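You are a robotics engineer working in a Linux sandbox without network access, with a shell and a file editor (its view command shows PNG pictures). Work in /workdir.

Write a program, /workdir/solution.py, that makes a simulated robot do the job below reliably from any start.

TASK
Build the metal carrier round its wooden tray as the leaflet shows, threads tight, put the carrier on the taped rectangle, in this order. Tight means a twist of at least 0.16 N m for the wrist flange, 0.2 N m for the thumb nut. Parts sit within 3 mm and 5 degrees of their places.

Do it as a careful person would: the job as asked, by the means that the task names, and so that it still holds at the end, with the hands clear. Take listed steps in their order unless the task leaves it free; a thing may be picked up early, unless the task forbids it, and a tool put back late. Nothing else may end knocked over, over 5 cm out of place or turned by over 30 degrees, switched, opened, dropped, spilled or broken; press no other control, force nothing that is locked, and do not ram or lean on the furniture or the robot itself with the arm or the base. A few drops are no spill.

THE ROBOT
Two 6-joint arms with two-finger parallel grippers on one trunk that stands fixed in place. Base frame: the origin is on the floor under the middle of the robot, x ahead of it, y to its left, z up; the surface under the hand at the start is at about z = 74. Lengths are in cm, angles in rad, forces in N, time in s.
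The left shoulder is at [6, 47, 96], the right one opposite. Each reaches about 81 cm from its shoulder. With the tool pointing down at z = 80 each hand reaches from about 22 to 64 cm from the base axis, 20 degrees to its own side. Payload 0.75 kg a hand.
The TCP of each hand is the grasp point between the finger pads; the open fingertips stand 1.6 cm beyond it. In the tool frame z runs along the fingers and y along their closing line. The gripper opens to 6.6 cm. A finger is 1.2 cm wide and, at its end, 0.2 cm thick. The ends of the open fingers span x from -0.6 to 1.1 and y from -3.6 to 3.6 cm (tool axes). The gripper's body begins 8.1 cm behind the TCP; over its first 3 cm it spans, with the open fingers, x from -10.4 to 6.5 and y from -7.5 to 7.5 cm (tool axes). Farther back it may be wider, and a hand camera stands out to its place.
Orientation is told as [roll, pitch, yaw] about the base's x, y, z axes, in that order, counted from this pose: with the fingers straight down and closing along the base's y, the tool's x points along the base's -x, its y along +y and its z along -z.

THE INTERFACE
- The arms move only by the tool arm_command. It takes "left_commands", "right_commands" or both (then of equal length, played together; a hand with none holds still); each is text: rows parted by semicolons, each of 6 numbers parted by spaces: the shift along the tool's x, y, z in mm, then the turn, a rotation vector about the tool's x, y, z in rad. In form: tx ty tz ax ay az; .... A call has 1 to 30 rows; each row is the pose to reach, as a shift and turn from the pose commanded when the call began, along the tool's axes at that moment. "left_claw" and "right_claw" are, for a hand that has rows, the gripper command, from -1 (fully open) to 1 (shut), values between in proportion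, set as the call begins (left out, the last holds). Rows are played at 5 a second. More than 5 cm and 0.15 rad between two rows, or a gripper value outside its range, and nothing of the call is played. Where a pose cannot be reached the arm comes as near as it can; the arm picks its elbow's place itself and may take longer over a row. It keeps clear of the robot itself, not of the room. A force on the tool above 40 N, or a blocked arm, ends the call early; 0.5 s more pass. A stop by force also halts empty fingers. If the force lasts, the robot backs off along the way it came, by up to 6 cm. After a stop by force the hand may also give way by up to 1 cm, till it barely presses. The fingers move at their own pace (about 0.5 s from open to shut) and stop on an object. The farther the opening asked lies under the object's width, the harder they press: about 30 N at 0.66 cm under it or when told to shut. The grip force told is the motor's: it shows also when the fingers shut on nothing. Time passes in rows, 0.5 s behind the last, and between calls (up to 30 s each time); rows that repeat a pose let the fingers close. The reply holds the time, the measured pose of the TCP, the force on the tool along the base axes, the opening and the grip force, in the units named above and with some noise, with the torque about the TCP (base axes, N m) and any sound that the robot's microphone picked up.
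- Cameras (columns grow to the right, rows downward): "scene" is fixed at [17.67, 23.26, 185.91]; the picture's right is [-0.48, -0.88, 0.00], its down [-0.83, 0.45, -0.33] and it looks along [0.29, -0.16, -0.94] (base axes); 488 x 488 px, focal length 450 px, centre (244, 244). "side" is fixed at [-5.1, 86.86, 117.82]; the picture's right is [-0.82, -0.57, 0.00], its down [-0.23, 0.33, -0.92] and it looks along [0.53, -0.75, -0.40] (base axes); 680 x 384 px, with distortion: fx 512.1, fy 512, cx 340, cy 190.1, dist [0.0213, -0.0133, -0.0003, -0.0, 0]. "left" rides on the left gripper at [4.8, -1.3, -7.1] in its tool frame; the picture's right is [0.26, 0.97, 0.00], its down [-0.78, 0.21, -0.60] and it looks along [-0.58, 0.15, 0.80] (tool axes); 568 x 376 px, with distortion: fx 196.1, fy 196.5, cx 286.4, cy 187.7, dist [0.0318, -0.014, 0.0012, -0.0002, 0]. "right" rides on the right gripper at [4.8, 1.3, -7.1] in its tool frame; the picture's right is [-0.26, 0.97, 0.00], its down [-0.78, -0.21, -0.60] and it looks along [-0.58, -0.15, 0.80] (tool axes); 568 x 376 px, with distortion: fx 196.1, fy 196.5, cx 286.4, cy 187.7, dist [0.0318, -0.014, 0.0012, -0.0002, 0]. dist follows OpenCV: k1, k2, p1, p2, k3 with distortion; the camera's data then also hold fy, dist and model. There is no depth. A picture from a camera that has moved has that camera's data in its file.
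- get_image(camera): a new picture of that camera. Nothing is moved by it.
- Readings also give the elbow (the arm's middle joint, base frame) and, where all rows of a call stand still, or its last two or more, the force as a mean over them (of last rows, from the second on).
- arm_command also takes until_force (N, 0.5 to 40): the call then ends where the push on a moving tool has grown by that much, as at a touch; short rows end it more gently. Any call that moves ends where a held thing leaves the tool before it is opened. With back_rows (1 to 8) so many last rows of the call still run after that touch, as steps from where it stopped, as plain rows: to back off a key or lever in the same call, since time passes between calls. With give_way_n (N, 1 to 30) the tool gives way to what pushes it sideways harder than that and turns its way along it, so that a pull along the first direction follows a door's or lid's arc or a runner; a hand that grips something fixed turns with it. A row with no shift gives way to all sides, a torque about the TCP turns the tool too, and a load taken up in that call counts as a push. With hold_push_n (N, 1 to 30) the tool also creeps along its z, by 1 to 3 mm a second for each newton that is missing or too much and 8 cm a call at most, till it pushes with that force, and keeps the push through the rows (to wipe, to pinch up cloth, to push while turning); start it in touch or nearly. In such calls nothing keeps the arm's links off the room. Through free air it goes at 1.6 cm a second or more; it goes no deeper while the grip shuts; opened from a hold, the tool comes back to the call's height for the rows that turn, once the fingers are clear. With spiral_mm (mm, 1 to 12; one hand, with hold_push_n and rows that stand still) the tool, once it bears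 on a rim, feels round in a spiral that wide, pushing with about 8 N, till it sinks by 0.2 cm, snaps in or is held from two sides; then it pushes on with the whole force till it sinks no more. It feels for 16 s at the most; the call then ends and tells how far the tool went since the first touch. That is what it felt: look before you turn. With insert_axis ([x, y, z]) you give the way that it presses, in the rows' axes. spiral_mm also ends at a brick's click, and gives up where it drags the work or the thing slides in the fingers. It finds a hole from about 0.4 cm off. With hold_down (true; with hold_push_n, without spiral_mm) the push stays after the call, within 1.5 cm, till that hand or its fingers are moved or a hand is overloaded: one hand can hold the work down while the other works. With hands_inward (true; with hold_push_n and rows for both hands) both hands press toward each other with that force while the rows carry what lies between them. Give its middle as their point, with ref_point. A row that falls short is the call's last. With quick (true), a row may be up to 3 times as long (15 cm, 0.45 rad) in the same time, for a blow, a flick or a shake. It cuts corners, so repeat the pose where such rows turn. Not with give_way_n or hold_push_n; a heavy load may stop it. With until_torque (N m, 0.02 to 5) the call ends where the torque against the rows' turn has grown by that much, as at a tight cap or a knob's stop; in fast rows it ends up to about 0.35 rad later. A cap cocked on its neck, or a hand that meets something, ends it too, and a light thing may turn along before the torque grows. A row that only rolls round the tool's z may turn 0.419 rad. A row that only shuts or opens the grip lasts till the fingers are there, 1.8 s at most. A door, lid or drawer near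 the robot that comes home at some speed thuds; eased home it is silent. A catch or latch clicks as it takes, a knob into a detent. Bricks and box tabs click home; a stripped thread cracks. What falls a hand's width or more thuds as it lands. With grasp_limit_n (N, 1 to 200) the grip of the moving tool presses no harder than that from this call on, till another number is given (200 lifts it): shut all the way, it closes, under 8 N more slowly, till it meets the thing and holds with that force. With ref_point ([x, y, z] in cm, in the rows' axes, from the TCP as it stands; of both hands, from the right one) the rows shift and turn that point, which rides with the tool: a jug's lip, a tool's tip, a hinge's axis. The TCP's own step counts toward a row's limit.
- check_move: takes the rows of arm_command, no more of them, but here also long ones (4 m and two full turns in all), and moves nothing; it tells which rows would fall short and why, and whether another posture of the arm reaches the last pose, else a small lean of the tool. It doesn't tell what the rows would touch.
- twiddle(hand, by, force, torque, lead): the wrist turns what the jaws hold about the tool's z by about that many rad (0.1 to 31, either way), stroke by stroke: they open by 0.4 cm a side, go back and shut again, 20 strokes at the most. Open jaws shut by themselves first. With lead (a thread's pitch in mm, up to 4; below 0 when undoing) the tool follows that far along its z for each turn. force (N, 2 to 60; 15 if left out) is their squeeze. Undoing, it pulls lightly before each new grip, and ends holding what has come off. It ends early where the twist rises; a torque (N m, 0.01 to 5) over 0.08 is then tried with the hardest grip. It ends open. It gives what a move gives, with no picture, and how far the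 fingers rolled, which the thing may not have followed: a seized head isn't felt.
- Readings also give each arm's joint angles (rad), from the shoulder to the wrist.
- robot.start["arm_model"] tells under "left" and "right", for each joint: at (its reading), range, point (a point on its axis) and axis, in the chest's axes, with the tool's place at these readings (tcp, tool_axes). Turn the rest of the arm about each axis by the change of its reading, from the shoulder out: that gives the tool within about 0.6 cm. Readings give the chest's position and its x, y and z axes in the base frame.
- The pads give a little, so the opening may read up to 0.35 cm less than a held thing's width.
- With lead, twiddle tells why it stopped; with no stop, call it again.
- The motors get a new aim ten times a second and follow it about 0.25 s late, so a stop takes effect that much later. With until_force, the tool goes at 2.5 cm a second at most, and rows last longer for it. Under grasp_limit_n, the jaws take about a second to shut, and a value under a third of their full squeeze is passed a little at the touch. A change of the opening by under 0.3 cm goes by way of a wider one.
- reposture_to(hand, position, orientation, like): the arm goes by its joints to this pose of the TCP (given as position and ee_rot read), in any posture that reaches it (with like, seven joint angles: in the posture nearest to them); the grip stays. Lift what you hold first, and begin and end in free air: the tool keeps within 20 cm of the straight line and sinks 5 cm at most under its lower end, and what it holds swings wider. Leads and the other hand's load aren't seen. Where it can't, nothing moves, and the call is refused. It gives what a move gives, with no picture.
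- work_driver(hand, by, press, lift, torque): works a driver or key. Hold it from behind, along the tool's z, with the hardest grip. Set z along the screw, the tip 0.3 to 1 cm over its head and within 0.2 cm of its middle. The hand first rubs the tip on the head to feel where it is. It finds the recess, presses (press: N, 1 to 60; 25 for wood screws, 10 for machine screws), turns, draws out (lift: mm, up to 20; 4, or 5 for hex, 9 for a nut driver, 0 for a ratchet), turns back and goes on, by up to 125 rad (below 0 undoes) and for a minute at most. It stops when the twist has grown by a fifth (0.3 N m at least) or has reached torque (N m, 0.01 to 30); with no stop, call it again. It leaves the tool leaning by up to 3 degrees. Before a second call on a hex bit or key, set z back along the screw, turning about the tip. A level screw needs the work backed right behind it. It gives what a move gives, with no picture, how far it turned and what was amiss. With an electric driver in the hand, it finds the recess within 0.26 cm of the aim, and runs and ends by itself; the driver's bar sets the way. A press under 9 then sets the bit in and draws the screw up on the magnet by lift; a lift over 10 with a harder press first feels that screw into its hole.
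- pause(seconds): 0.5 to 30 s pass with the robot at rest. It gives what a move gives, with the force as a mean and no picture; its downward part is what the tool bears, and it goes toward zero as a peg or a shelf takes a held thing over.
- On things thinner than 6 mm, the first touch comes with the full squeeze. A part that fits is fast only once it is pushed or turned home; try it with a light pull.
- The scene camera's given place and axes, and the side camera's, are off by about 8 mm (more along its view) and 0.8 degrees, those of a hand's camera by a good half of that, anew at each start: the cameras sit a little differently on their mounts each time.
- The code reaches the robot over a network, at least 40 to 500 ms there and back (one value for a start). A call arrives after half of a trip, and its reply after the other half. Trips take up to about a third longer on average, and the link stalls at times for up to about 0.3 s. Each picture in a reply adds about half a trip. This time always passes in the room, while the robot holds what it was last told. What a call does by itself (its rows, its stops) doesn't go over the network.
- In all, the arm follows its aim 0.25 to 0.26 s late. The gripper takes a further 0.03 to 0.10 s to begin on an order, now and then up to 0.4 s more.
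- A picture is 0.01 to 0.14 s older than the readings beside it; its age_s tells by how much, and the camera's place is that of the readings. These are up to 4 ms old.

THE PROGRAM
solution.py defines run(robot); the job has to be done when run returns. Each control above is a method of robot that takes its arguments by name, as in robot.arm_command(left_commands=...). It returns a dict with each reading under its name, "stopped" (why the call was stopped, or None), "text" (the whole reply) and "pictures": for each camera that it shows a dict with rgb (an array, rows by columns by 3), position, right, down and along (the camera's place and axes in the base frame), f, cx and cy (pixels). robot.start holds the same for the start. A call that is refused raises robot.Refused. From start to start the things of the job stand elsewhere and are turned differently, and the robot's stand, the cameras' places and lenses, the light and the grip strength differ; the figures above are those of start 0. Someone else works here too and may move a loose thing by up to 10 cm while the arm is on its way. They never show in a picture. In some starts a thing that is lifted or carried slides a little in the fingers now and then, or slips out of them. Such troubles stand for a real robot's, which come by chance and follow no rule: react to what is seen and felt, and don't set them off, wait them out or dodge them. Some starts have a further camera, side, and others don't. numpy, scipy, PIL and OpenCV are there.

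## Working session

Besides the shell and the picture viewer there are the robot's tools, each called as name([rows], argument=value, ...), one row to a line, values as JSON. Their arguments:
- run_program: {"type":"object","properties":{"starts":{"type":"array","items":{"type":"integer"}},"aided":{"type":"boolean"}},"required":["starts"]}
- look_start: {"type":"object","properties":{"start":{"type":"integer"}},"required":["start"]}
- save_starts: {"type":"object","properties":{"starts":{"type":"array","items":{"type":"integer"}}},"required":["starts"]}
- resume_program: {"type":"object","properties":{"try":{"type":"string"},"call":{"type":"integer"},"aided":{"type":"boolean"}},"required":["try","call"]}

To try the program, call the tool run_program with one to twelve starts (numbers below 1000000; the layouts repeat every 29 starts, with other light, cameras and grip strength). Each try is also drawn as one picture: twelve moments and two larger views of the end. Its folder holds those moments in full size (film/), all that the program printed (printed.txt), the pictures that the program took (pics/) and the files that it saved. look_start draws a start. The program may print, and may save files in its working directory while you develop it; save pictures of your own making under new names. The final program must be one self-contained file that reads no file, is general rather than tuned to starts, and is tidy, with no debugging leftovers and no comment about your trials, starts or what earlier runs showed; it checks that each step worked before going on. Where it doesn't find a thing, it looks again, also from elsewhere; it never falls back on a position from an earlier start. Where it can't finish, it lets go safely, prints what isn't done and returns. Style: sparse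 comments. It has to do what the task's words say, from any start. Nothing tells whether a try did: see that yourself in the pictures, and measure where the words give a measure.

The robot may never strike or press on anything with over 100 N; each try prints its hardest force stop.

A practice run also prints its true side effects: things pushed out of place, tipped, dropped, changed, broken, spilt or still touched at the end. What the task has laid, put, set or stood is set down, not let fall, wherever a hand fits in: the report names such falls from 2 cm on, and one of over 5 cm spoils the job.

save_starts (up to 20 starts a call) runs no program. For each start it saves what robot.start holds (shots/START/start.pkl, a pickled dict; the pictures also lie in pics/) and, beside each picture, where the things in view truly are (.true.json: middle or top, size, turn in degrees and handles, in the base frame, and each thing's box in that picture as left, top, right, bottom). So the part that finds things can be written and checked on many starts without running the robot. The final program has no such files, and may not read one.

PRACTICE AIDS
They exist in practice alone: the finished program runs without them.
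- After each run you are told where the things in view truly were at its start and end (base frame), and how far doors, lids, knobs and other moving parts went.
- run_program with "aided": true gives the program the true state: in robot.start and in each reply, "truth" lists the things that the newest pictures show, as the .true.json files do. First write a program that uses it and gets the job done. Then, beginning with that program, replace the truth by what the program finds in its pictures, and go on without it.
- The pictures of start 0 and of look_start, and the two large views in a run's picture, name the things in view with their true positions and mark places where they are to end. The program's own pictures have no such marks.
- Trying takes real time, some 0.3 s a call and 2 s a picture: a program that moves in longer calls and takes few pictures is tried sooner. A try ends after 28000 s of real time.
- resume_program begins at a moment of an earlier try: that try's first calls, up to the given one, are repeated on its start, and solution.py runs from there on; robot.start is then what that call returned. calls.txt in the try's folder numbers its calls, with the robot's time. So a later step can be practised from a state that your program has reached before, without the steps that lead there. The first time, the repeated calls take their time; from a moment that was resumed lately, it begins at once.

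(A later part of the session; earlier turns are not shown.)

```bash
cd /workdir && wc -l src/*.py && cat src/a_geom.py src/b_shape.py src/c_parts.py
```

```text
   173 src/a_geom.py
   129 src/b_shape.py
   226 src/c_parts.py
   215 src/d_vision.py
   147 src/e_world.py
   222 src/f_arm.py
    91 src/g_plan.py
   386 src/h_bench.py
   201 src/i_hands.py
   182 src/j_carrier.py
   307 src/k_job.py
  2279 total
"""Builds the cartridge carrier as its leaflet shows and puts it on the taped rectangle."""
import contextlib
import copy
import functools
import itertools

import cv2
import numpy as np
from scipy.sparse.csgraph import dijkstra
from scipy.spatial import ConvexHull
from scipy.spatial.transform import Rotation

TABLE = 74.0
I3 = np.eye(3)
EX, EY, EZ = I3
DOWN = np.diag([-1.0, 1.0, -1.0])
PI = np.pi
norm = np.linalg.norm
rng = np.random.default_rng(0)


class Trouble(Exception):
    """A step did not work out."""


class Unseen(Trouble):
    def __init__(self, thing):
        super().__init__(f"the {thing.name} is not where it should be")
        self.thing = thing


# ---------------------------------------------------------------- geometry

def vec(*a):
    return np.array(a, float)


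def grid(*axes):
    return np.stack(np.meshgrid(*axes, indexing="ij"), -1).reshape(-1, len(axes)).astype(float)


def unit(v):
    return v / (norm(v, axis=-1, keepdims=True) + 1e-12)


def wrap(a, period=2 * PI):
    return (a + period / 2) % period - period / 2


CROSS = np.array([np.cross(e, I3).T for e in I3])


def skew(v):
    return (v @ CROSS.reshape(3, 9)).reshape(v.shape + (3,))


def exp(w):
    w = np.asarray(w, float)
    a = np.sqrt((w * w).sum(-1))[..., None, None] + 1e-12
    K = skew(w) / a
    return I3 + np.sin(a) * K + (1 - np.cos(a)) * K @ K


def log(R):
    return Rotation.from_matrix(R).as_rotvec()


def turn(axis, a):
    a = np.asarray(a, float)[..., None, None]
    return I3 + np.sin(a) * CROSS[axis] + (1 - np.cos(a)) * (CROSS[axis] @ CROSS[axis])


Rx, Ry, Rz = (functools.partial(turn, axis) for axis in range(3))


class Pose:
    """A place with a rotation, or an array of them."""

    def __init__(self, p=(0, 0, 0), R=I3):
        self.p, self.R = np.asarray(p, float), np.asarray(R, float)
        if self.p.shape[:-1] != self.R.shape[:-2]:
            shape = np.broadcast_shapes(self.p.shape[:-1], self.R.shape[:-2])
            self.p, self.R = np.broadcast_to(self.p, shape + (3,)), np.broadcast_to(self.R, shape + (3, 3))

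    def __matmul__(self, o):
        return Pose(self.p + (self.R @ o.p[..., None])[..., 0], self.R @ o.R)

    def __call__(self, pts):
        pts = np.asarray(pts, float)
        return self.R @ pts + self.p if pts.ndim == 1 else pts @ self.R.swapaxes(-1, -2) + self.p[..., None, :]

    def __getitem__(self, i):
        return Pose(self.p[i], self.R[i])

    @property
    def inv(self):
        back = self.R.swapaxes(-1, -2)
        return Pose(-(back @ self.p[..., None])[..., 0], back)

    @property
    def yaw(self):
        return np.arctan2(self.R[..., 1, 0], self.R[..., 0, 0])

    def shifted(self, d):
        return Pose(self.p + d, self.R)

    def nudged(self, x):
        """Shifted by x[:3] and turned about its own origin by x[3:], in the outer axes."""
        return Pose(self.p + x[..., :3], exp(x[..., 3:]) @ self.R)

    def minus(self, o):
        return np.concatenate([self.p - o.p, log(self.R @ o.R.swapaxes(-1, -2))], -1)


def flat(x, y, yaw=0.0, z=TABLE):
    return Pose(np.stack(np.broadcast_arrays(x, y, z), -1), Rz(yaw))


def both(R):
    """The rotation R for shifts and turns together."""
    return np.kron(np.eye(2), R)


def lever(d):
    """How a nudge of one point acts on a point that lies d from it."""
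    out = np.eye(6)
    out[:3, 3:] = -skew(d)
    return out


def turned(cov, R):
    return both(R) @ cov @ both(R).T


def spread(*sigmas):
    return np.diag(np.square(sigmas))


# ---------------------------------------------------------------- kinematics

SHOULDER = {"left": vec(6, 47, 96), "right": vec(6, -47, 96)}
SIGN = {"left": -1, "right": 1}
UPPER, CRANK, FORE, WRIST = 30.59, 0.196, 30.0, 19.98


def chain(hand, q):
    """Tool pose, and each joint's axis and place, for six joint angles."""
    s, q = SIGN[hand], np.moveaxis(q, -1, 0)
    R1 = Rz(s * q[0])
    R2 = R1 @ Ry(q[1] + CRANK)
    elbow = SHOULDER[hand] + UPPER * R2[..., 2]
    R3 = R2 @ Ry(q[2] - CRANK)
    wrist = elbow + FORE * R3[..., 2]
    R4 = R3 @ Rz(s * q[3])
    R6 = R4 @ Ry(q[4]) @ Rz(s * q[5])
    shoulder = SHOULDER[hand] + 0 * elbow
    axes = np.stack([s * R1[..., 2], R1[..., 1], R1[..., 1], s * R3[..., 2], R4[..., 1], s * R6[..., 2]], -2)
    return Pose(wrist + WRIST * R6[..., 2], R6), axes, np.stack([shoulder, shoulder, elbow, wrist, wrist, wrist], -2)


def stretch(hand, T):
    return norm(T.p - WRIST * T.R[..., 2] - SHOULDER[hand], axis=-1)


def joints(hand, T):
    s = SIGN[hand]
    x, y, z = np.moveaxis(T.p - WRIST * T.R[..., 2] - SHOULDER[hand], -1, 0)
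    bend = np.arccos(np.clip((x * x + y * y + z * z - UPPER ** 2 - FORE ** 2) / (2 * UPPER * FORE), -1, 1))
    az = np.arctan2(y, x)
    up = np.arctan2(np.hypot(x, y), z) - np.arctan2(FORE * np.sin(bend), UPPER + FORE * np.cos(bend))
    M = (Rz(az) @ Ry(up + bend)).swapaxes(-1, -2) @ T.R
    return np.stack([s * az, up - CRANK, bend + CRANK, s * np.arctan2(M[..., 1, 2], M[..., 0, 2]),
                     np.arccos(np.clip(M[..., 2, 2], -1, 1)), s * np.arctan2(M[..., 2, 1], -M[..., 2, 0])], -1)


# ---------------------------------------------------------------- shapes

GROUND, WARM, BRASS, RED, BLUE, GREY, WHITE, DARK, TAPE, OTHER = range(10)
SIDES = (-1, 1)


def circle(c, r, n, axis=EZ):
    u = unit(np.cross(axis, EY if abs(axis[1]) < 0.9 else EX))
    t = np.arange(n)[:, None] * 2 * PI / n
    return np.asarray(c, float) + r * (np.cos(t) * u + np.sin(t) * np.cross(axis, u))


def oblong(x, y, z):
    return np.array([(-x, -y, z), (x, -y, z), (x, y, z), (-x, y, z)], float)


class Shape:
    """A rigid thing: edges and colours for the cameras, solids that hide things, boxes to keep clear of."""
    FACES = 12

    def __init__(self):
        self.lines, self.cones, self.cache = [], [], {}
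        self.solids, self.boxes, self.spots = np.zeros((0, self.FACES, 4)), np.zeros((0, 2, 3)), np.zeros((0, 5))

    def line(self, a, b, w=1.0, n1=(0, 0, 0), n2=(0, 0, 0)):
        self.lines.append(np.r_[a, b, n1, n2, w].astype(float))

    def loop(self, pts, w=1.0, normal=(0, 0, 0)):
        for a, b in zip(pts, np.roll(pts, -1, 0)):
            self.line(a, b, w, normal, normal)

    def ring(self, c, r, w=1.0, axis=EZ):
        self.loop(circle(c, r * 1.006, 20, axis), w)

    def solid(self, pts, w=0.0):
        pts = np.asarray(pts, float)
        eq = ConvexHull(pts).equations
        eq = eq[np.unique(eq.round(4) + 0.0, axis=0, return_index=True)[1]]
        self.solids = np.r_[self.solids, [np.r_[eq, np.tile([0, 0, 0, -1.0], (self.FACES - len(eq), 1))]]]
        on = np.abs(pts @ eq[:, :3].T + eq[:, 3]) < 1e-3
        for i, j in itertools.combinations(range(len(pts)), 2) if w else ():
            faces = np.flatnonzero(on[i] & on[j])
            if len(faces) == 2:
                self.line(pts[i], pts[j], w, eq[faces[0], :3], eq[faces[1], :3])

    def block(self, x, y, z, w=1.0):
        self.solid(grid(x, y, z), w)

    def cone(self, a, b, ra, rb=None, w=1.0, ends=(0, 0)):
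        a, b, rb = vec(*a), vec(*b), rb or ra
        axis = unit(b - a)
        self.solid(np.r_[circle(a, ra * 0.98, 10, axis), circle(b, rb * 0.98, 10, axis)])
        self.cones.append((a, b, ra, rb, w))
        for c, r, e in ((a, ra, ends[0]), (b, rb, ends[1])):
            if e:
                self.ring(c, r, e, axis)

    def post(self, x, z, r, w=1.0, ends=(0, 1)):
        self.cone((x, 0, z[0]), (x, 0, z[1]), r, r, w, ends)

    def bulk(self, x, y, z):
        ends = np.c_[x, y, z]
        self.boxes = np.r_[self.boxes, [[ends.mean(0), np.abs(ends[1] - ends[0]) / 2]]]

    def paint(self, pts, colour, w=1.0):
        pts = np.asarray(pts, float).reshape(-1, 3)
        self.spots = np.r_[self.spots, np.c_[pts, np.tile([colour, w / len(pts)], (len(pts), 1))]]

    def add(self, other, at):
        """Takes in another shape that stands at a pose within this one."""
        self.lines += [np.r_[at(L[:3]), at(L[3:6]), at.R @ L[6:9], at.R @ L[9:12], L[12]] for L in other.lines]
        self.cones += [(at(a), at(b), *rest) for a, b, *rest in other.cones]
        faces = other.solids[..., :3] @ at.R.T
        self.solids = np.r_[self.solids, np.dstack([faces, other.solids[..., 3] - faces @ at.p])]
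        self.spots = np.r_[self.spots, np.c_[at(other.spots[:, :3]), other.spots[:, 3:] * (1, 0.2)]]
        return self

    def edges(self, eye, step):
        """Points, directions and weights of the edges that face the eye."""
        if step not in self.cache:
            out = [np.zeros((0, 13))]
            for L in self.lines:
                d = L[3:6] - L[:3]
                n = max(1, int(round(norm(d) / step)))
                rest = np.r_[unit(d), L[6:12], L[12] * min(1.0, norm(d) / n / step)]
                out.append(np.c_[L[:3] + (np.arange(n)[:, None] + 0.5) / n * d, np.tile(rest, (n, 1))])
            self.cache[step] = np.vstack(out)
        E = self.cache[step]
        f1, f2 = (np.sum((eye - E[:, :3]) * E[:, i:i + 3], 1) for i in (6, 9))
        crease = (np.minimum(f1, f2) > 0) & (np.abs(f1 - f2) > 1e-9)
        out = [np.c_[E[:, :6], E[:, 12] * np.where(crease, 0.6, 1)][np.maximum(f1, f2) >= 0]]
        for a, b, ra, rb, w in self.cones:
            axis, length = unit(b - a), norm(b - a)
            along = (eye - a) @ axis
            off = eye - a - along * axis
            c = (ra + (rb - ra) * along / length) / (norm(off) + 1e-9)
            if w and abs(c) < 0.95:
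                n = max(1, int(round(length / step)))
                t = (np.arange(n)[:, None] + 0.5) / n
                for s in SIDES:
                    r = c * unit(off) + s * np.sqrt(1 - c * c) * skew(axis) @ unit(off)
                    d = b + rb * r - a - ra * r
                    rest = np.r_[unit(d), w * min(1.0, length / n / step)]
                    out.append(np.c_[a + ra * r + t * d, np.tile(rest, (n, 1))])
        return np.vstack(out)

    def hides(self, eye, pts, margin):
        """Which points lie behind or inside this shape, seen from the eye."""
        S = self.solids.astype(np.float32)
        at_eye = (S[:, :, :3] @ eye + S[:, :, 3] - margin).astype(np.float32)
        rate = S[:, :, :3] @ (pts - eye).T.astype(np.float32)
        rate[np.abs(rate) < 1e-7] = 1e-7
        t = -at_eye[:, :, None] / rate
        enter, leave = np.where(rate < 0, t, 0).max(1), np.where(rate > 0, t, 1).min(1)
        return (np.minimum(leave, 1) > np.maximum(enter, 0)).any(0)

    def balls(self):
        """Centres and radii of balls that cover the boxes."""
        if "balls" not in self.cache:
            out = []
            for middle, half in self.boxes:
                r = np.clip(half.min(), 0.15, 1.5)
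                span = np.maximum(half - r, 0)
                pts = middle + grid(*(np.linspace(-s, s, 1 + int(np.ceil(2 * s / 2.2))) for s in span))
                out.append(np.c_[pts, np.full(len(pts), r)])
            self.cache["balls"] = np.vstack(out)
        return self.cache["balls"]


ROD, ROD_TOP, SLOT, HANDLE, HANDLE_Z, FRAME = 9.7, 17.8, 8.1, 12.9, 5.4, 0.4
PITCH, NIPPLE = 3.4, 5.5


def carrier_shape(x=10.6, y=9.38, win_x=5.54, win_y=7.84, ear_x=13.6, ear_y=4.48, post=3.8, bar=0.56, rod=0.29,
                  stop=1.35, tab=0.68, jaw=2.5, gap=0.22, flare=0.36, cheek=0.61, face=0.35):
    S = Shape()
    S.block((-4, 4), (-10.8, -y), (0, tab))
    S.bulk((-x, x), (-10.8, y), (0, FRAME))
    for s in SIDES:
        for xs, ys in (((s * win_x, s * x), (-y, y)), ((-win_x, win_x), (s * win_y, s * y)),
                       ((s * x, s * ear_x), (-ear_y, ear_y))):
            S.loop(grid(xs, ys, [face])[[0, 1, 3, 2]])
        S.block((-3, 3), (s * 9.1, s * 9.35), (FRAME, stop))
        S.post(s * ROD, (FRAME, ROD_TOP - 0.2), rod, ends=(0.5, 0))
        S.cone((s * ROD, 0, ROD_TOP - 0.2), (s * ROD, 0, ROD_TOP), rod, 0.2, ends=(0, 1))
        S.cone((s * HANDLE, 0.8 - post, HANDLE_Z), (s * HANDLE, post - 0.8, HANDLE_Z), bar)
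        S.bulk((-3, 3), (s * 9.1, s * 9.35), (0, stop))
        S.bulk((s * ROD - 0.3, s * ROD + 0.3), (-0.3, 0.3), (0, ROD_TOP))
        S.bulk((s * HANDLE - 0.5, s * HANDLE + 0.5), (-4.3, 4.3), (HANDLE_Z - 0.5, HANDLE_Z + 0.5))
        for t in SIDES:
            S.bulk((s * HANDLE - 0.6, s * HANDLE + 0.6), (t * 3.2, t * 4.4), (0, HANDLE_Z))
            S.cone((s * HANDLE, t * post, 0.8), (s * HANDLE, t * post, HANDLE_Z - 0.8), bar)
            S.bulk((s * SLOT - cheek, s * SLOT + cheek), (t * 4.6, t * 7.1), (0, jaw))
            S.block((s * SLOT - cheek, s * SLOT + cheek), (t * 6.82, t * 7.03), (FRAME, jaw))
            for k in SIDES:
                S.solid([(s * SLOT + k * dx, t * dy, z) for dy in (4.6, 6.65)
                         for dx, z in ((gap, FRAME), (cheek, FRAME), (flare, jaw), (cheek, jaw))], 1)
    S.paint(grid((-3, -1.5, 0, 1.5, 3), [-10.1], [tab]), RED, 1.5)
    S.paint(grid((-9.5, -6.6, 6.6, 9.5), (-8, -3, 3, 8), [FRAME]), GREY, 1.5)
    S.paint(grid((-HANDLE, HANDLE), (-2.5, 0, 2.5), [HANDLE_Z]), DARK, 0.5)
    return S


def tray_shape(x=7.3, y=8.9, z=2.2, wall=0.31, floor=0.42, rib=0.98, rib_half=0.545, rib_x=6.85):
    S = Shape()
    S.block((-x, x), (-y, y), (0, floor), 0)
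    S.bulk((-x, x), (-y, y), (0, floor))
    for outline in (oblong(x, y, z), oblong(x - wall, y - wall, z), oblong(x, y, 0)):
        S.loop(outline)
    for s in SIDES:
        for xs, ys in (((s * x, s * (x - wall)), (-y, y)), ((-x, x), (s * y, s * (y - wall)))):
            S.block(xs, ys, (0, z), 0)
            S.bulk(xs, ys, (0, z))
        for middle in (0.5 * s * PITCH, 1.5 * s * PITCH):
            S.block((-rib_x, rib_x), (middle - rib_half, middle + rib_half), (floor, rib))
        S.block((-rib_x, rib_x), (s * (2.5 * PITCH - rib_half), s * (y - wall)), (floor, rib))
    S.paint(grid((-6, -2, 2, 6), (-7.6, -2.5, 2.5, 7.6), [1.5]), WARM, 2)
    S.paint(np.r_[grid((-9, 9), (-6, 0, 6), [0]), grid((-5, 0, 5), (-10.6, 10.6), [0])], GROUND, 0.7)
    return S


def cartridge_shape():
    S = Shape()
    S.cone((-6.8, 0, 0), (-6.68, 0, 0), 1.0, ends=(1.5, 0.5))
    S.cone((-6.25, 0, 0), (0.72, 0, 0), 1.04, 0.93, ends=(1, 0))
    S.cone((0.72, 0, 0), (1.6, 0, 0), 0.93, 0.7)
    S.cone((1.6, 0, 0), (3.04, 0, 0), 0.7, ends=(0, 1.5))
    S.cone((3.04, 0, 0), (4.3, 0, 0), 0.65, 0.6)
    S.cone((4.3, 0, 0), (5.5, 0, 0), 0.6, 0.47)
    S.cone((5.5, 0, 0), (6.8, 0, 0), 0.47, 0.05, w=2)
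    S.bulk((-6.8, 2), (-1, 1), (-1, 1))
    S.bulk((2, 6.8), (-0.6, 0.6), (-0.6, 0.6))
    S.paint(grid((-6, -4, -2, 0, 2, 4, 5), (-0.45, 0.45), [0.3]), WARM)
    return S


def pad_shape(x=7.22, y=8.5, z=1.02, floor=0.3, rib=0.54):
    S = Shape()
    S.block((-x, x), (-y, y), (0, floor))
    S.bulk((-x, x), (-y, y), (0, floor))
    for middle in PITCH * np.arange(-2.5, 3):
        S.block((-x, x), np.clip((middle - rib, middle + rib), -y, y), (floor, z), 0.6)
    S.paint(grid((-5.5, 0, 5.5), PITCH * np.arange(-1.5, 2), [z]), DARK, 1)
    S.paint(grid((-6, -2, 2, 6), (-7.5, -3.4, 0, 3.4, 7.5), [z]), OTHER, 1)
    S.paint(np.r_[grid((-9, 9), (-6, 0, 6), [0]), grid((-5, 0, 5), (-10.3, 10.3), [0])], GROUND, 0.7)
    return S


def plate_shape(x=0.2, y=6.6, z=15.0, shoulder=12.36, tab=4.0, a=3.48, az=11.58, bz=7.0, sill=2.17, c=1.45, cz=5.8,
                d=2.1, e=5.57, f=0.5, fz=6.7):
    S = Shape()
    for ys, zs in (((-y, y), (0, shoulder)), ((-tab, tab), (shoulder, z))):
        S.block((-x, x), ys, zs, 0)
        S.bulk((-x, x), ys, zs)
    half = [(y, 0), (y, shoulder), (tab, shoulder), (tab, z)]
    outline = half + [(-u, v) for u, v in half[::-1]]
    holes = [[(-a, az), (a, az), (0, bz)], [(-c, sill), (c, sill), (0, cz)]]
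    holes += [[(s * d, sill), (s * e, sill), (s * f, fz)] for s in SIDES]
    for s in SIDES:
        S.loop([(s * x, u, v) for u, v in outline])
        for hole in holes:
            S.loop([(s * x, u, v) for u, v in hole], 0.5, s * EX)
    for u, v in outline:
        S.line((-x, u, v), (x, u, v), 2)
    return S


def rack_shape(x=4.5, y=7.03, z=2.7, board=0.9, slot=2.5, gap=0.25):
    S = Shape()
    S.block((-x, x), (-y, y), (0, board))
    S.bulk((-x, x), (-y, y), (0, z))
    for xs in ((-x, -slot - gap), (gap - slot, slot - gap), (slot + gap, x)):
        S.block(xs, (-y, y), (board, z))
    S.paint(grid((-3.5, 0, 3.5), (-6, -2, 2, 6), [z]), WARM, 2)
    S.paint(np.r_[grid((-6.5, 6.5), (-5, 0, 5), [0]), grid((-3, 3), (-9, 9), [0])], GROUND, 0.7)
    return S


def head_shape(x=10.8, y=1.97, bar=0.68, hole=0.34, body_x=3.52, body_y=1.81, body=3.26, k0=4.49, k1=6.56, ky=1.63,
               kz=2.86, nut=0.71, nut_z=3.16, nipple=0.34, nipple_z=4.3, stud=0.3, stud_z=4.6):
    S = Shape()
    S.block((-x, x), (-y, y), (0, bar))
    S.block((-body_x, body_x), (-body_y, body_y), (bar, body))
    S.post(0, (body, stud_z), stud, ends=(0.5, 1))
    S.bulk((-x, x), (-y, y), (0, bar))
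    S.bulk((-k1, k1), (-body_y, body_y), (0, body))
    for s in SIDES:
        S.ring((s * ROD, 0, bar), hole, 2)
        S.block((s * k0, s * k1), (-ky, ky), (bar, kz))
        S.post(s * NIPPLE, (nut_z, nipple_z), nipple)
        S.ring((s * NIPPLE, 0, nut_z), nut)
    for u in (-NIPPLE, 0, NIPPLE):
        S.bulk((u - 0.35, u + 0.35), (-0.35, 0.35), (body, stud_z))
    S.paint(grid((-NIPPLE, NIPPLE), [0], [nut_z + 0.3]), BRASS, 0.6)
    S.paint(grid((-9.5, -8, 8, 9.5), (-1.1, 1.1), [bar]), GREY, 1)
    S.paint(grid((-3, -1, 1, 3), (-1, 1), [body]), OTHER, 1)
    S.paint(np.r_[grid((-8, -3, 3, 8), (-4.5, 4.5), [0]), grid((-12.5, 12.5), [0], [0])], GROUND, 1)
    return S


def round_shape(r, z, colour):
    S = Shape()
    S.bulk((-r, r), (-r, r), (0, z))
    S.paint(circle((0, 0, z), 0.6 * r, 6), colour, 2)
    S.paint(circle((0, 0, z), r + 0.9, 10), GROUND, 1)
    return S


def nut_shape(r=1.26, z=1.5, hole=0.34, under=0.55):
    S = round_shape(r, z, BRASS)
    S.post(0, (under, z), r, ends=(0.5, 1))
    S.ring((0, 0, z), hole, 1.5)
    return S


def flange_shape(r=2.1, z=3.6, under=2.6, stem=1.12):
    S = round_shape(r, z, GREY)
    S.post(0, (under, z), r, 0.6, ends=(0.4, 1))
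    S.post(0, (0, under), stem, 0.5, ends=(0.4, 0))
    return S


def coupler_shape(r=0.77, z=2.9, sleeve=1.25, neck=0.67, collar=0.75, under=2.62, hole=0.32):
    S = round_shape(r, z, BLUE)
    S.post(0, (0, sleeve), r, 0.6, ends=(0.6, 0.3))
    S.post(0, (sleeve, under), neck, 0.6, ends=(0, 0))
    S.post(0, (under, z), collar, ends=(1, 1))
    S.ring((0, 0, z), hole)
    return S


def tape_shape(x=16.5, y=12.5, band=1.2):
    S = Shape()
    S.loop(oblong(x, y, 0))
    S.loop(oblong(x - band, y - band, 0))
    corners = oblong(x - band / 2, y - band / 2, 0)
    S.paint(np.linspace(corners, np.roll(corners, 1, 0), 7), TAPE)
    return S


def leaflet_shape(y=21.0, run=15.3, z=25.4):
    S = Shape()
    corners = np.array([(0, -y, 0), (0, y, 0), (run, y, z), (run, -y, z)], float)
    S.loop(corners)
    S.solid(np.r_[corners + 0.1 * EX, [(2 * run, -y, 0), (2 * run, y, 0)]])
    for t in np.arange(0, 1, 0.125):
        S.bulk((t * run, 2 * run), (-y, y), (0, (t + 0.125) * z))
    rim = corners.mean(0) + (corners - corners.mean(0)) * 0.93
    S.paint(np.linspace(rim, np.roll(rim, 1, 0), 6), WHITE, 2)
    S.paint(grid([-2], np.linspace(-19, 19, 8), [0]), GROUND, 1)
    return S


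TIP = vec(0.43, 0, 1.5)


@functools.cache
def finger_shape(width):
    S = Shape()
    for s in SIDES:
        def at(x, z, out=0.0):
            return vec(x, s * (width / 2 + 0.1 - 0.107 * z + out), z)
        S.line(at(0.89, 1.5), at(-0.04, 1.5), 2)
        S.line(at(-0.04, 1.5), at(-2.29, -4.5))
        S.line(at(0.3, -0.21), at(-1.49, -5), 0.6)
        S.line(at(0.3, -0.21), at(1.07, -4.16), 0.6)
        S.line(at(0.89, 1.5, 0.3), at(1.65, -2.35, 1.6))
        S.solid([at(x, z, out) for xs, z, thick in (((-0.04, 0.89), 1.5, 0.3), ((-3.04, 2.8), -6.5, 3.1))
                 for x in xs for out in (0, thick)])
    return S


@functools.cache
def hand_shape(width):
    """What hides things from the other cameras."""
    S = Shape().add(finger_shape(width), Pose())
    S.block((-3.5, 6.5), (-7.5, 7.5), (-12, -6.5), 0)
    S.block((-10.4, 3.5), (-3.5, 3.5), (-24, -8.5), 0)
    return S


@functools.cache
def hand_balls(hand, width):
    """Balls that cover the hand in the tool's frame, with more to spare the farther back they lie."""
    out = []
    for back in (0.15, 0.55, 1.1, 1.8, 2.7, 3.9, 5.5, 7.3):
        r = 0.15 + 0.17 * back
        for s, x in itertools.product(SIDES, np.linspace(r - 0.04 - 0.375 * back, 0.89 + 0.2 * back - r, 3)):
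            out.append((x, s * (width / 2 - 0.06 + 0.107 * back + r), 1.5 - back, r + 0.12 * max(back - 2, 0)))
    side = 1.3 * SIGN[hand]
    return np.r_[out, grid((-1.3, 1.3), np.linspace(-6, 6, 7), [-9.2], [2.2]), grid([0], (-2.5, 2.5), [-11.5], [3.6]),
                 grid((-8.7, -6, -3.5), (-1.2, 1.2), [-11.5], [2.9]), grid([0], [0], (-15, -18, -21), [3.9]),
                 [(5.3, side, -8.3, 2.0), (3.6, side, -9.6, 2.2)]]
```

```bash
cd /workdir && cat src/f_arm.py src/g_plan.py
```

```text
# ---------------------------------------------------------------- the arms

LOW = vec(-1.7, -1.2, 0.55, -1.6, 0.14, -2.93)
HIGH = vec(1.9, 1.15, 2.7, 1.6, 1.95, 2.93)
OPEN = 6.6
STIFFNESS = vec(np.inf, 16000, 40000, np.inf, 5000, np.inf)
SUBSETS = grid(*[(0, 1)] * 6)[1:]


class Arm(Eye):
    """An arm with its hand camera; x[:6] are the errors of its joint readings."""
    DOUBT = vec(0.012, 0.012, 0.015, 0.05, 0.05, 0.08, 0.4, 0.45, 0.45, 0.006, 0.006, 0.006)

    def __init__(self, robot, name):
        self.robot, self.name = robot, name
        self.read(robot.start)
        self.load, self.stick, self.unsure = 0.0, np.zeros(6), spread(*[0] * 6, 0.0005, 0.002, *[0.001] * 4)
        self.guess_aim(chain(name, self.q + self.lead(self.q, 0))[0], 0.15)
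        picture = robot.start["pictures"].get(name) or robot.get_image(camera=name)["pictures"][name]
        super().__init__(name, self.told.inv @ View(picture).told)

    def read(self, reply):
        roll, pitch, yaw = reply[self.name + "_ee_rot"]
        self.told = Pose(reply[self.name + "_position"], Rz(yaw) @ Ry(pitch) @ Rx(roll) @ DOWN)
        self.q, self.width = joints(self.name, self.told), reply[self.name + "_gripper_width"]
        self.reply = reply

    def angles_of(self, view):
        self.q = joints(self.name, view.told @ self.mount.inv)
        return self.q

    def camera(self, q):
        tool, axes, points = chain(self.name, q + self.x[:6])
        cam = tool @ self.mount.nudged(self.x[6:])
        return cam, np.c_[np.c_[np.cross(axes, cam.p - points), axes].T, both(tool.R)]

    @property
    def angles(self):
        return self.q + self.x[:6]

    @property
    def pose(self):
        return chain(self.name, self.angles)[0]

    def strain(self, T):
        """How awkward these tool poses are for the arm; infinite where it cannot take them."""
        q = joints(self.name, T) - self.x[:6]
        reach = stretch(self.name, T)
        reach = np.maximum(reach, np.sqrt(UPPER ** 2 + FORE ** 2 + 2 * UPPER * FORE * np.cos(q[..., 2] - CRANK)))
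        cost = (np.maximum(reach - 52, 0) / 4) ** 2 + 2 * np.maximum(reach - 57, 0) ** 2 + 0.5 * q[..., 3] ** 2
        cost += (np.maximum(0.6 - q[..., 4], 0) / 0.35) ** 2 + (np.maximum(np.abs(q[..., 5]) - 2.4, 0) / 0.6) ** 2
        return np.where(np.all((q > LOW) & (q < HIGH), -1) & (reach < 59.3), cost, np.inf)

    def lead(self, q, way):
        """By how much the aims must lead the joints, against weight and friction, to move them that way."""
        tool, axes, points = chain(self.name, q)
        out = Rz(SIGN[self.name] * q[..., 0])[..., :1]
        levers = (np.stack([points[..., 2, :], points[..., 3, :], tool.p], -2) - SHOULDER[self.name]) @ out
        loads = levers[..., 0] @ np.array([(0, 0.016, -0.04, 0, 0, 0), (0, 0.016, 0.052, 0, -0.1, 0),
                                           (0, 0.009, -0.012, 0, 0.1, 0)])
        sag = vec(0, 0.6, -3, 0, 0, 0) - vec(0, 16, 2.6, 0, 1.6, 0) * loads
        stick = vec(2.4, 8.7, 4.5, 3, 4, 2.8) + vec(0, 7, 2.3, 0, 0, 0) * loads
        bend = self.load * np.cross(axes, tool.p[..., None, :] - points)[..., 2] / STIFFNESS
        return (sag + way * stick) / 1000 + way * self.stick + bend

    def guess_aim(self, aim, doubt):
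        """The readings do not tell the pose last commanded, so it is estimated along with the friction."""
        self.aim = aim
        self.unsure[:6], self.unsure[:, :6] = 0, 0
        self.unsure[:6, :6] = spread(*[doubt] * 3, *[doubt / 40] * 3)

    def learn(self):
        """Takes in where the joints that moved last have stopped, with nothing in the tool's way."""
        q, way = joints(self.name, self.aim), self.way
        tool, axes, points = chain(self.name, q)
        back = np.linalg.inv(np.c_[np.cross(axes, tool.p - points), axes].T)
        H, moved = np.c_[-back, np.diag(way)], way != 0
        S = (H @ self.unsure @ H.T + back @ spread(*[0.07] * 3, *[0.0025] * 3) @ back.T + 2e-6 * np.eye(6))[moved][:, moved]
        miss = (q - self.lead(self.q, way) - self.q)[moved]
        surprise = miss @ np.linalg.solve(S, miss)
        if surprise > 30:
            self.unsure[:6, :6] += spread(*[0.05] * 3, *[0.001] * 3)
        gain = self.unsure @ H[moved].T @ np.linalg.inv(S) / max(1, surprise / 30)
        step = gain @ miss
        self.aim, self.stick = self.aim.nudged(step[:6]), self.stick + step[6:]
        self.unsure = self.unsure - gain @ H[moved] @ self.unsure + spread(*[0.005] * 3, *[1e-4] * 3, *[1e-5] * 6)

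    def play(self, aims, opening=None, **options):
        """Sends aims, as the motors read them; tells whether all of them were played."""
        if opening is not None:
            options[self.name + "_claw"] = float(np.clip(1 - 2 * opening / OPEN, -1, 1))
        for i in range(0, len(aims.p), 30):
            rel, end = self.aim.inv @ aims[i:i + 30], aims[i:i + 30][-1]
            turns = log(rel.R)
            turns -= 2 * PI * unit(turns) * (np.cumsum(norm(np.diff(turns, axis=0, prepend=0), axis=1) > PI) % 2)[:, None]
            rows = ";".join(" ".join(f"{v:.5f}" for v in row) for row in np.c_[10 * rel.p, turns])
            self.read(self.robot.arm_command(**{self.name + "_commands": rows}, **options))
            if "now the measured" in self.reply["text"]:
                self.guess_aim(self.told, 0.1)
                return False
            if self.reply["stopped"] or "out of reach" in self.reply["text"]:
                self.guess_aim(self.told, 0.5)
                return False
            carry = np.eye(12)
            carry[:6, :6] = lever(end.p - self.aim.p)
            self.aim, self.unsure = end, carry @ self.unsure @ carry.T
        return True

    def follow(self, legs, step=3.2, free=True, **options):
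        """Goes along runs of joint angles; free says that the tool meets nothing on the way."""
        rows, last = [], joints(self.name, self.aim)
        for leg in legs:
            way = np.diff(leg, axis=0)
            way = np.sign(way) * (np.abs(way) * len(way) > 0.0008)
            q = leg - self.x[:6]
            aims = np.r_[[last], q + self.lead(q, np.r_[way[:1], way])]
            aims[:, 2] = np.maximum(aims[:, 2], 0.5)
            T = chain(self.name, aims)[0]
            d = T[1:].minus(T[:-1])
            most = np.r_[3.2, np.full(len(way), step)]
            pace = np.max([norm(d[:, :3], axis=1) / most, norm(d[:, 3:], axis=1) / np.minimum(0.135, 0.07 * most),
                           np.abs(np.diff(aims[:, :3], axis=0)).max(1) / np.minimum(0.1, 0.035 * most)], 0)
            s = np.r_[0, np.cumsum(pace + 1e-9)]
            n = int(s[-1]) + 1
            marks = np.linspace(0, s[-1], n + 1)[1:]
            if n > 2:
                marks = np.interp(np.r_[np.arange(0.5, n), n], np.arange(n + 1), np.r_[0, marks])
            rows += [[np.interp(m, s, column) for column in aims.T] for m in marks]
            last = aims[-1]
        before = self.angles
        done = self.play(chain(self.name, np.array(rows + rows[-1:]))[0], **options)
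        far = np.abs(leg[-1] - leg[-8:][0]) > 0.004
        self.way = way[-1] * far * done * ((self.angles - before) * way[-1] > 0.003 if len(legs) == 1 else 1)
        if free:
            self.learn()
        return done

    def straight(self, goal, start=None):
        start = start or self.pose
        d = goal.minus(start)
        count = 2 + int(norm(d[:3]) / 0.4 + norm(d[3:]) / 0.03)
        return joints(self.name, start.nudged(np.linspace(0, 1, count)[:, None] * d))

    def line(self, goal, step=1.5, **options):
        if stretch(self.name, goal) > 60:
            raise Trouble(f"the {self.name} arm does not reach far enough")
        return self.follow([self.straight(goal)], step, **options)

    def rise(self, height, step=0.8):
        """Goes straight up, and inward as far as the arm's length demands."""
        goal = self.pose.shifted(height * EZ)
        while stretch(self.name, goal) > 59.5:
            goal = goal.shifted(0.1 * unit((SHOULDER[self.name] - goal.p) * (1, 1, 0)))
        return self.line(goal, step, free=False)

    def settle(self, goal, points=(TIP,), within=0.07, height=0.15, tries=5, hover=0.0, lean=0.02):
        """Brings points of the tool to where the goal has them, by as few joints as will do.

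        With hover it stays that much higher, so that a dip takes the points there.
        """
        urge = np.zeros(6)
        for i in range(tries + 1):
            q = self.angles
            tool, axes, hubs = chain(self.name, q)
            shifts = np.r_[np.cross(axes[:, None], tool(points) - hubs[:, None]), [tool(points) - goal(points)]]
            up = shifts[..., 2].mean(1)
            A = np.c_[shifts[..., :2].reshape(7, -1) / within, np.r_[axes, [tool.minus(goal)[3:]]] / lean]
            A = np.c_[A - bool(hover) * np.outer(up / up[1], A[1]), (up - hover * (np.arange(7) == 6)) / height]
            slope, miss = A[:6], A[6]
            if np.abs(miss).max() < 1:
                return True
            if i < tries:
                some = SUBSETS[:, :, None] * slope
                steps = -np.linalg.solve(some @ some.swapaxes(1, 2) + 400 * np.eye(6), some @ miss[:, None])[..., 0]
                left, scatter = np.abs(miss + steps @ slope), SUBSETS @ np.square(0.002 * norm(slope, axis=1))
                step = steps[np.argmin(scatter + np.square(left).sum(1) + 100 * np.maximum(left.max(1) - 0.8, 0))]
                self.follow([np.array([q, q + step + urge * np.sign(step)])], 1.5)
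                urge = np.minimum(urge + 0.001, 0.004) * ((self.angles - q) * step < 0.25 * step ** 2)
        return False

    def dip(self, z, step=0.3):
        """Goes up or down to a height by the shoulder alone; friction holds the other joints."""
        q, at = self.angles, self.pose.p
        swing = (at[2] - z) / norm((at - SHOULDER[self.name])[:2])
        return self.follow([np.array([q, q + swing * np.eye(6)[1]])], step, free=swing < 0)

    def rest(self, rows=2, opening=None, **options):
        """Lets each joint rest in the middle of its friction."""
        aim = chain(self.name, self.q + self.lead(self.q, 0))[0]
        d = aim.minus(self.aim)
        n = 1 + int(norm(d[:3]) / 3 + norm(d[3:]) / 0.1)
        return self.play(self.aim.nudged(np.minimum(np.arange(1, n + rows) / n, 1)[:, None] * d), opening, **options)

    def jaws(self, opening, rows=3, **options):
        return self.rest(rows, opening, **options)

    def bear(self, load):
        """Takes a change of the weight in the hand into account."""
        self.load = load
        self.unsure[:3, :3] += spread(0.02, 0.02, 0.08)

    def press(self, force):
        """Pushes straight down with about that force."""
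        self.load -= force
        self.follow([np.array([self.angles, self.angles + (0, 0.001, 0.001, 0, 0, 0)])], free=False)
        self.load += force

    def sway(self, turns):
        """Swings the aim about the wrist by these small turns, a row for each."""
        wrist = Pose(self.aim.p - WRIST * self.aim.R[:, 2])
        return self.play(wrist @ Pose(R=exp(turns)) @ wrist.inv @ self.aim)

    @property
    def spun(self):
        return SIGN[self.name] * self.q[5]

    def roll(self, angle, step=0.4, **options):
        """Turns the tool about its own axis and nothing else."""
        n = 1 + int(abs(angle) / step)
        return self.play(self.aim @ Pose(R=Rz(angle * np.minimum(np.arange(1, n + 3) / n, 1))), **options)


# ---------------------------------------------------------------- keeping clear

def box_gaps(boxes, centres, radii):
    """The least gap between balls (last two axes) and boxes given as (rotations, middles, half sizes)."""
    R, middle, half = boxes
    flat_centres = centres.reshape(-1, 3)
    lo, hi = flat_centres.min(0) - 7, flat_centres.max(0) + 7
    extent = (np.abs(R) @ half[..., None])[..., 0]
    near = np.all((middle + extent > lo) & (middle - extent < hi), 1)
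    if not near.any():
        return np.full(centres.shape[:-2], 9.0)
    R, middle, half = (a[near].astype(np.float32) for a in boxes)
    local = flat_centres.astype(np.float32) @ R.transpose(1, 2, 0).reshape(3, -1)
    d = np.abs(local.reshape(-1, 3, len(R)) - np.einsum("bi,bij->jb", middle, R)) - half.T
    gap = np.sqrt(np.square(np.maximum(d, 0)).sum(1)) + np.minimum(d.max(1), 0)
    return (gap.min(1).reshape(centres.shape[:-1]) - radii).min(-1)


def boxes_of(placed):
    """The boxes of (shape, pose) pairs."""
    placed = [(s.boxes, T) for s, T in placed if len(s.boxes)]
    return (np.concatenate([np.zeros((0, 3, 3))] + [np.tile(T.R, (len(b), 1, 1)) for b, T in placed]),
            np.concatenate([np.zeros((0, 3))] + [T(b[:, 0]) for b, T in placed]),
            np.concatenate([np.zeros((0, 3))] + [b[:, 1] for b, T in placed]))


def arm_balls(hand, q, width, load=()):
    """Centres and radii of the balls that cover forearm, hand and load at these joint angles."""
    balls = np.vstack([hand_balls(hand, round(width, 1)), *load])
    tool, _, points = chain(hand, q)
    elbow, wrist = points[..., 2:3, :], points[..., 3:4, :]
    fore = wrist + vec(0.15, 0.35, 0.55, 0.8)[:, None] * (elbow - wrist)
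    return np.concatenate([tool(balls[:, :3]), fore], -2), np.r_[balls[:, 3], [3.6] * 4]


def stand_shape():
    S = Shape()
    S.bulk((-30, 17.5), (-65, 65), (40, 84))
    for s in SIDES:
        S.bulk((-4, 15), (s * 37, s * 57), (84, 100))
    return S


def route(hand, start, goal, room, margin):
    """Joint angles to go by from start to goal; room(q) gives the gap to everything."""
    weights = vec(50, 50, 35, 14, 18, 9)
    ends = np.array([start, goal])
    tools = chain(hand, ends)[0][:, None]
    shafts = joints(hand, tools.shifted(np.arange(0, 15, 1.5)[:, None] * EZ))
    gaps = room(shafts.reshape(-1, 6)).reshape(2, -1)
    open_up = np.minimum.accumulate(gaps, 1) > np.minimum(gaps[:, :1], margin) - 0.2
    shafts, tight = shafts[open_up], gaps[open_up] - 0.2

    def clear(q):
        away = norm((q[:, None] - shafts) * weights, axis=2)
        return room(q) >= np.minimum((tight + slope * away).min(1), margin * min(1, 0.6 + 5 * slope))

    def run(a, b):
        return np.linspace(a, b, 3 + int(norm((b - a) * weights) / 1.6))

    steps = np.r_[grid([0], [0], (2, 5, 9, 13, 17, 21, 26)), grid((-9, 0, 9), (-9, 0, 9), (1.5, 10, 20))]
    ladder = Pose(tools.p + steps @ Rz(tools.yaw[:, 0]).swapaxes(1, 2), tools.R)
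    ladder = joints(hand, ladder[stretch(hand, ladder) < 58.5])
    ladder = ladder[np.all((ladder > LOW) & (ladder < HIGH), 1)]
    for count, wide, slope in ((0, 0, 0.15), (20, 0.6, 0.15), (50, 1.0, 0.08), (150, 1.4, 0.03)):
        nodes = start + np.clip(rng.uniform(-0.35, 1.35, (count, 1)), 0, 1) * (goal - start)
        d = wide * rng.normal(size=(count, 6)) * (0.15, 0.3, 0.2, 0.1, 0.08, 0.3) * rng.uniform(0.2, 1.3, (count, 1))
        d[:, 1] = -np.abs(d[:, 1])
        d[:, 4] -= (d[:, 1] + d[:, 2]) * np.cos(nodes[:, 3])
        nodes = np.r_[ladder, np.clip(nodes + d, np.minimum(LOW + 0.1, ends.min(0)), np.maximum(HIGH - 0.1, ends.max(0)))]
        nodes = np.r_[ends, nodes[clear(nodes)]] if count else ends
        cost, good = norm((nodes[:, None] - nodes) * weights, axis=2) + 5, set()
        for _ in range(2 + 5 * count):
            before = dijkstra(cost, indices=1, return_predecessors=True)[1]
            if before[0] < 0:
                break
            path = [0]
            while path[-1] != 1:
                path.append(before[path[-1]])
            for a, b in zip(path, path[1:]):
                if (a, b) not in good and not clear(run(nodes[a], nodes[b])).all():
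                    near = np.exp(-np.square(norm((nodes[[a, b], None] - nodes) * weights, axis=2) / 10))
                    cost += 6 * (np.outer(*near) + np.outer(*near[::-1])) * (cost > 0)
                    cost[a, b] = cost[b, a] = 0
                    break
                good.add((a, b))
            else:
                return [run(nodes[a], nodes[b]) for a, b in zip(path, path[1:])]
    return None
```

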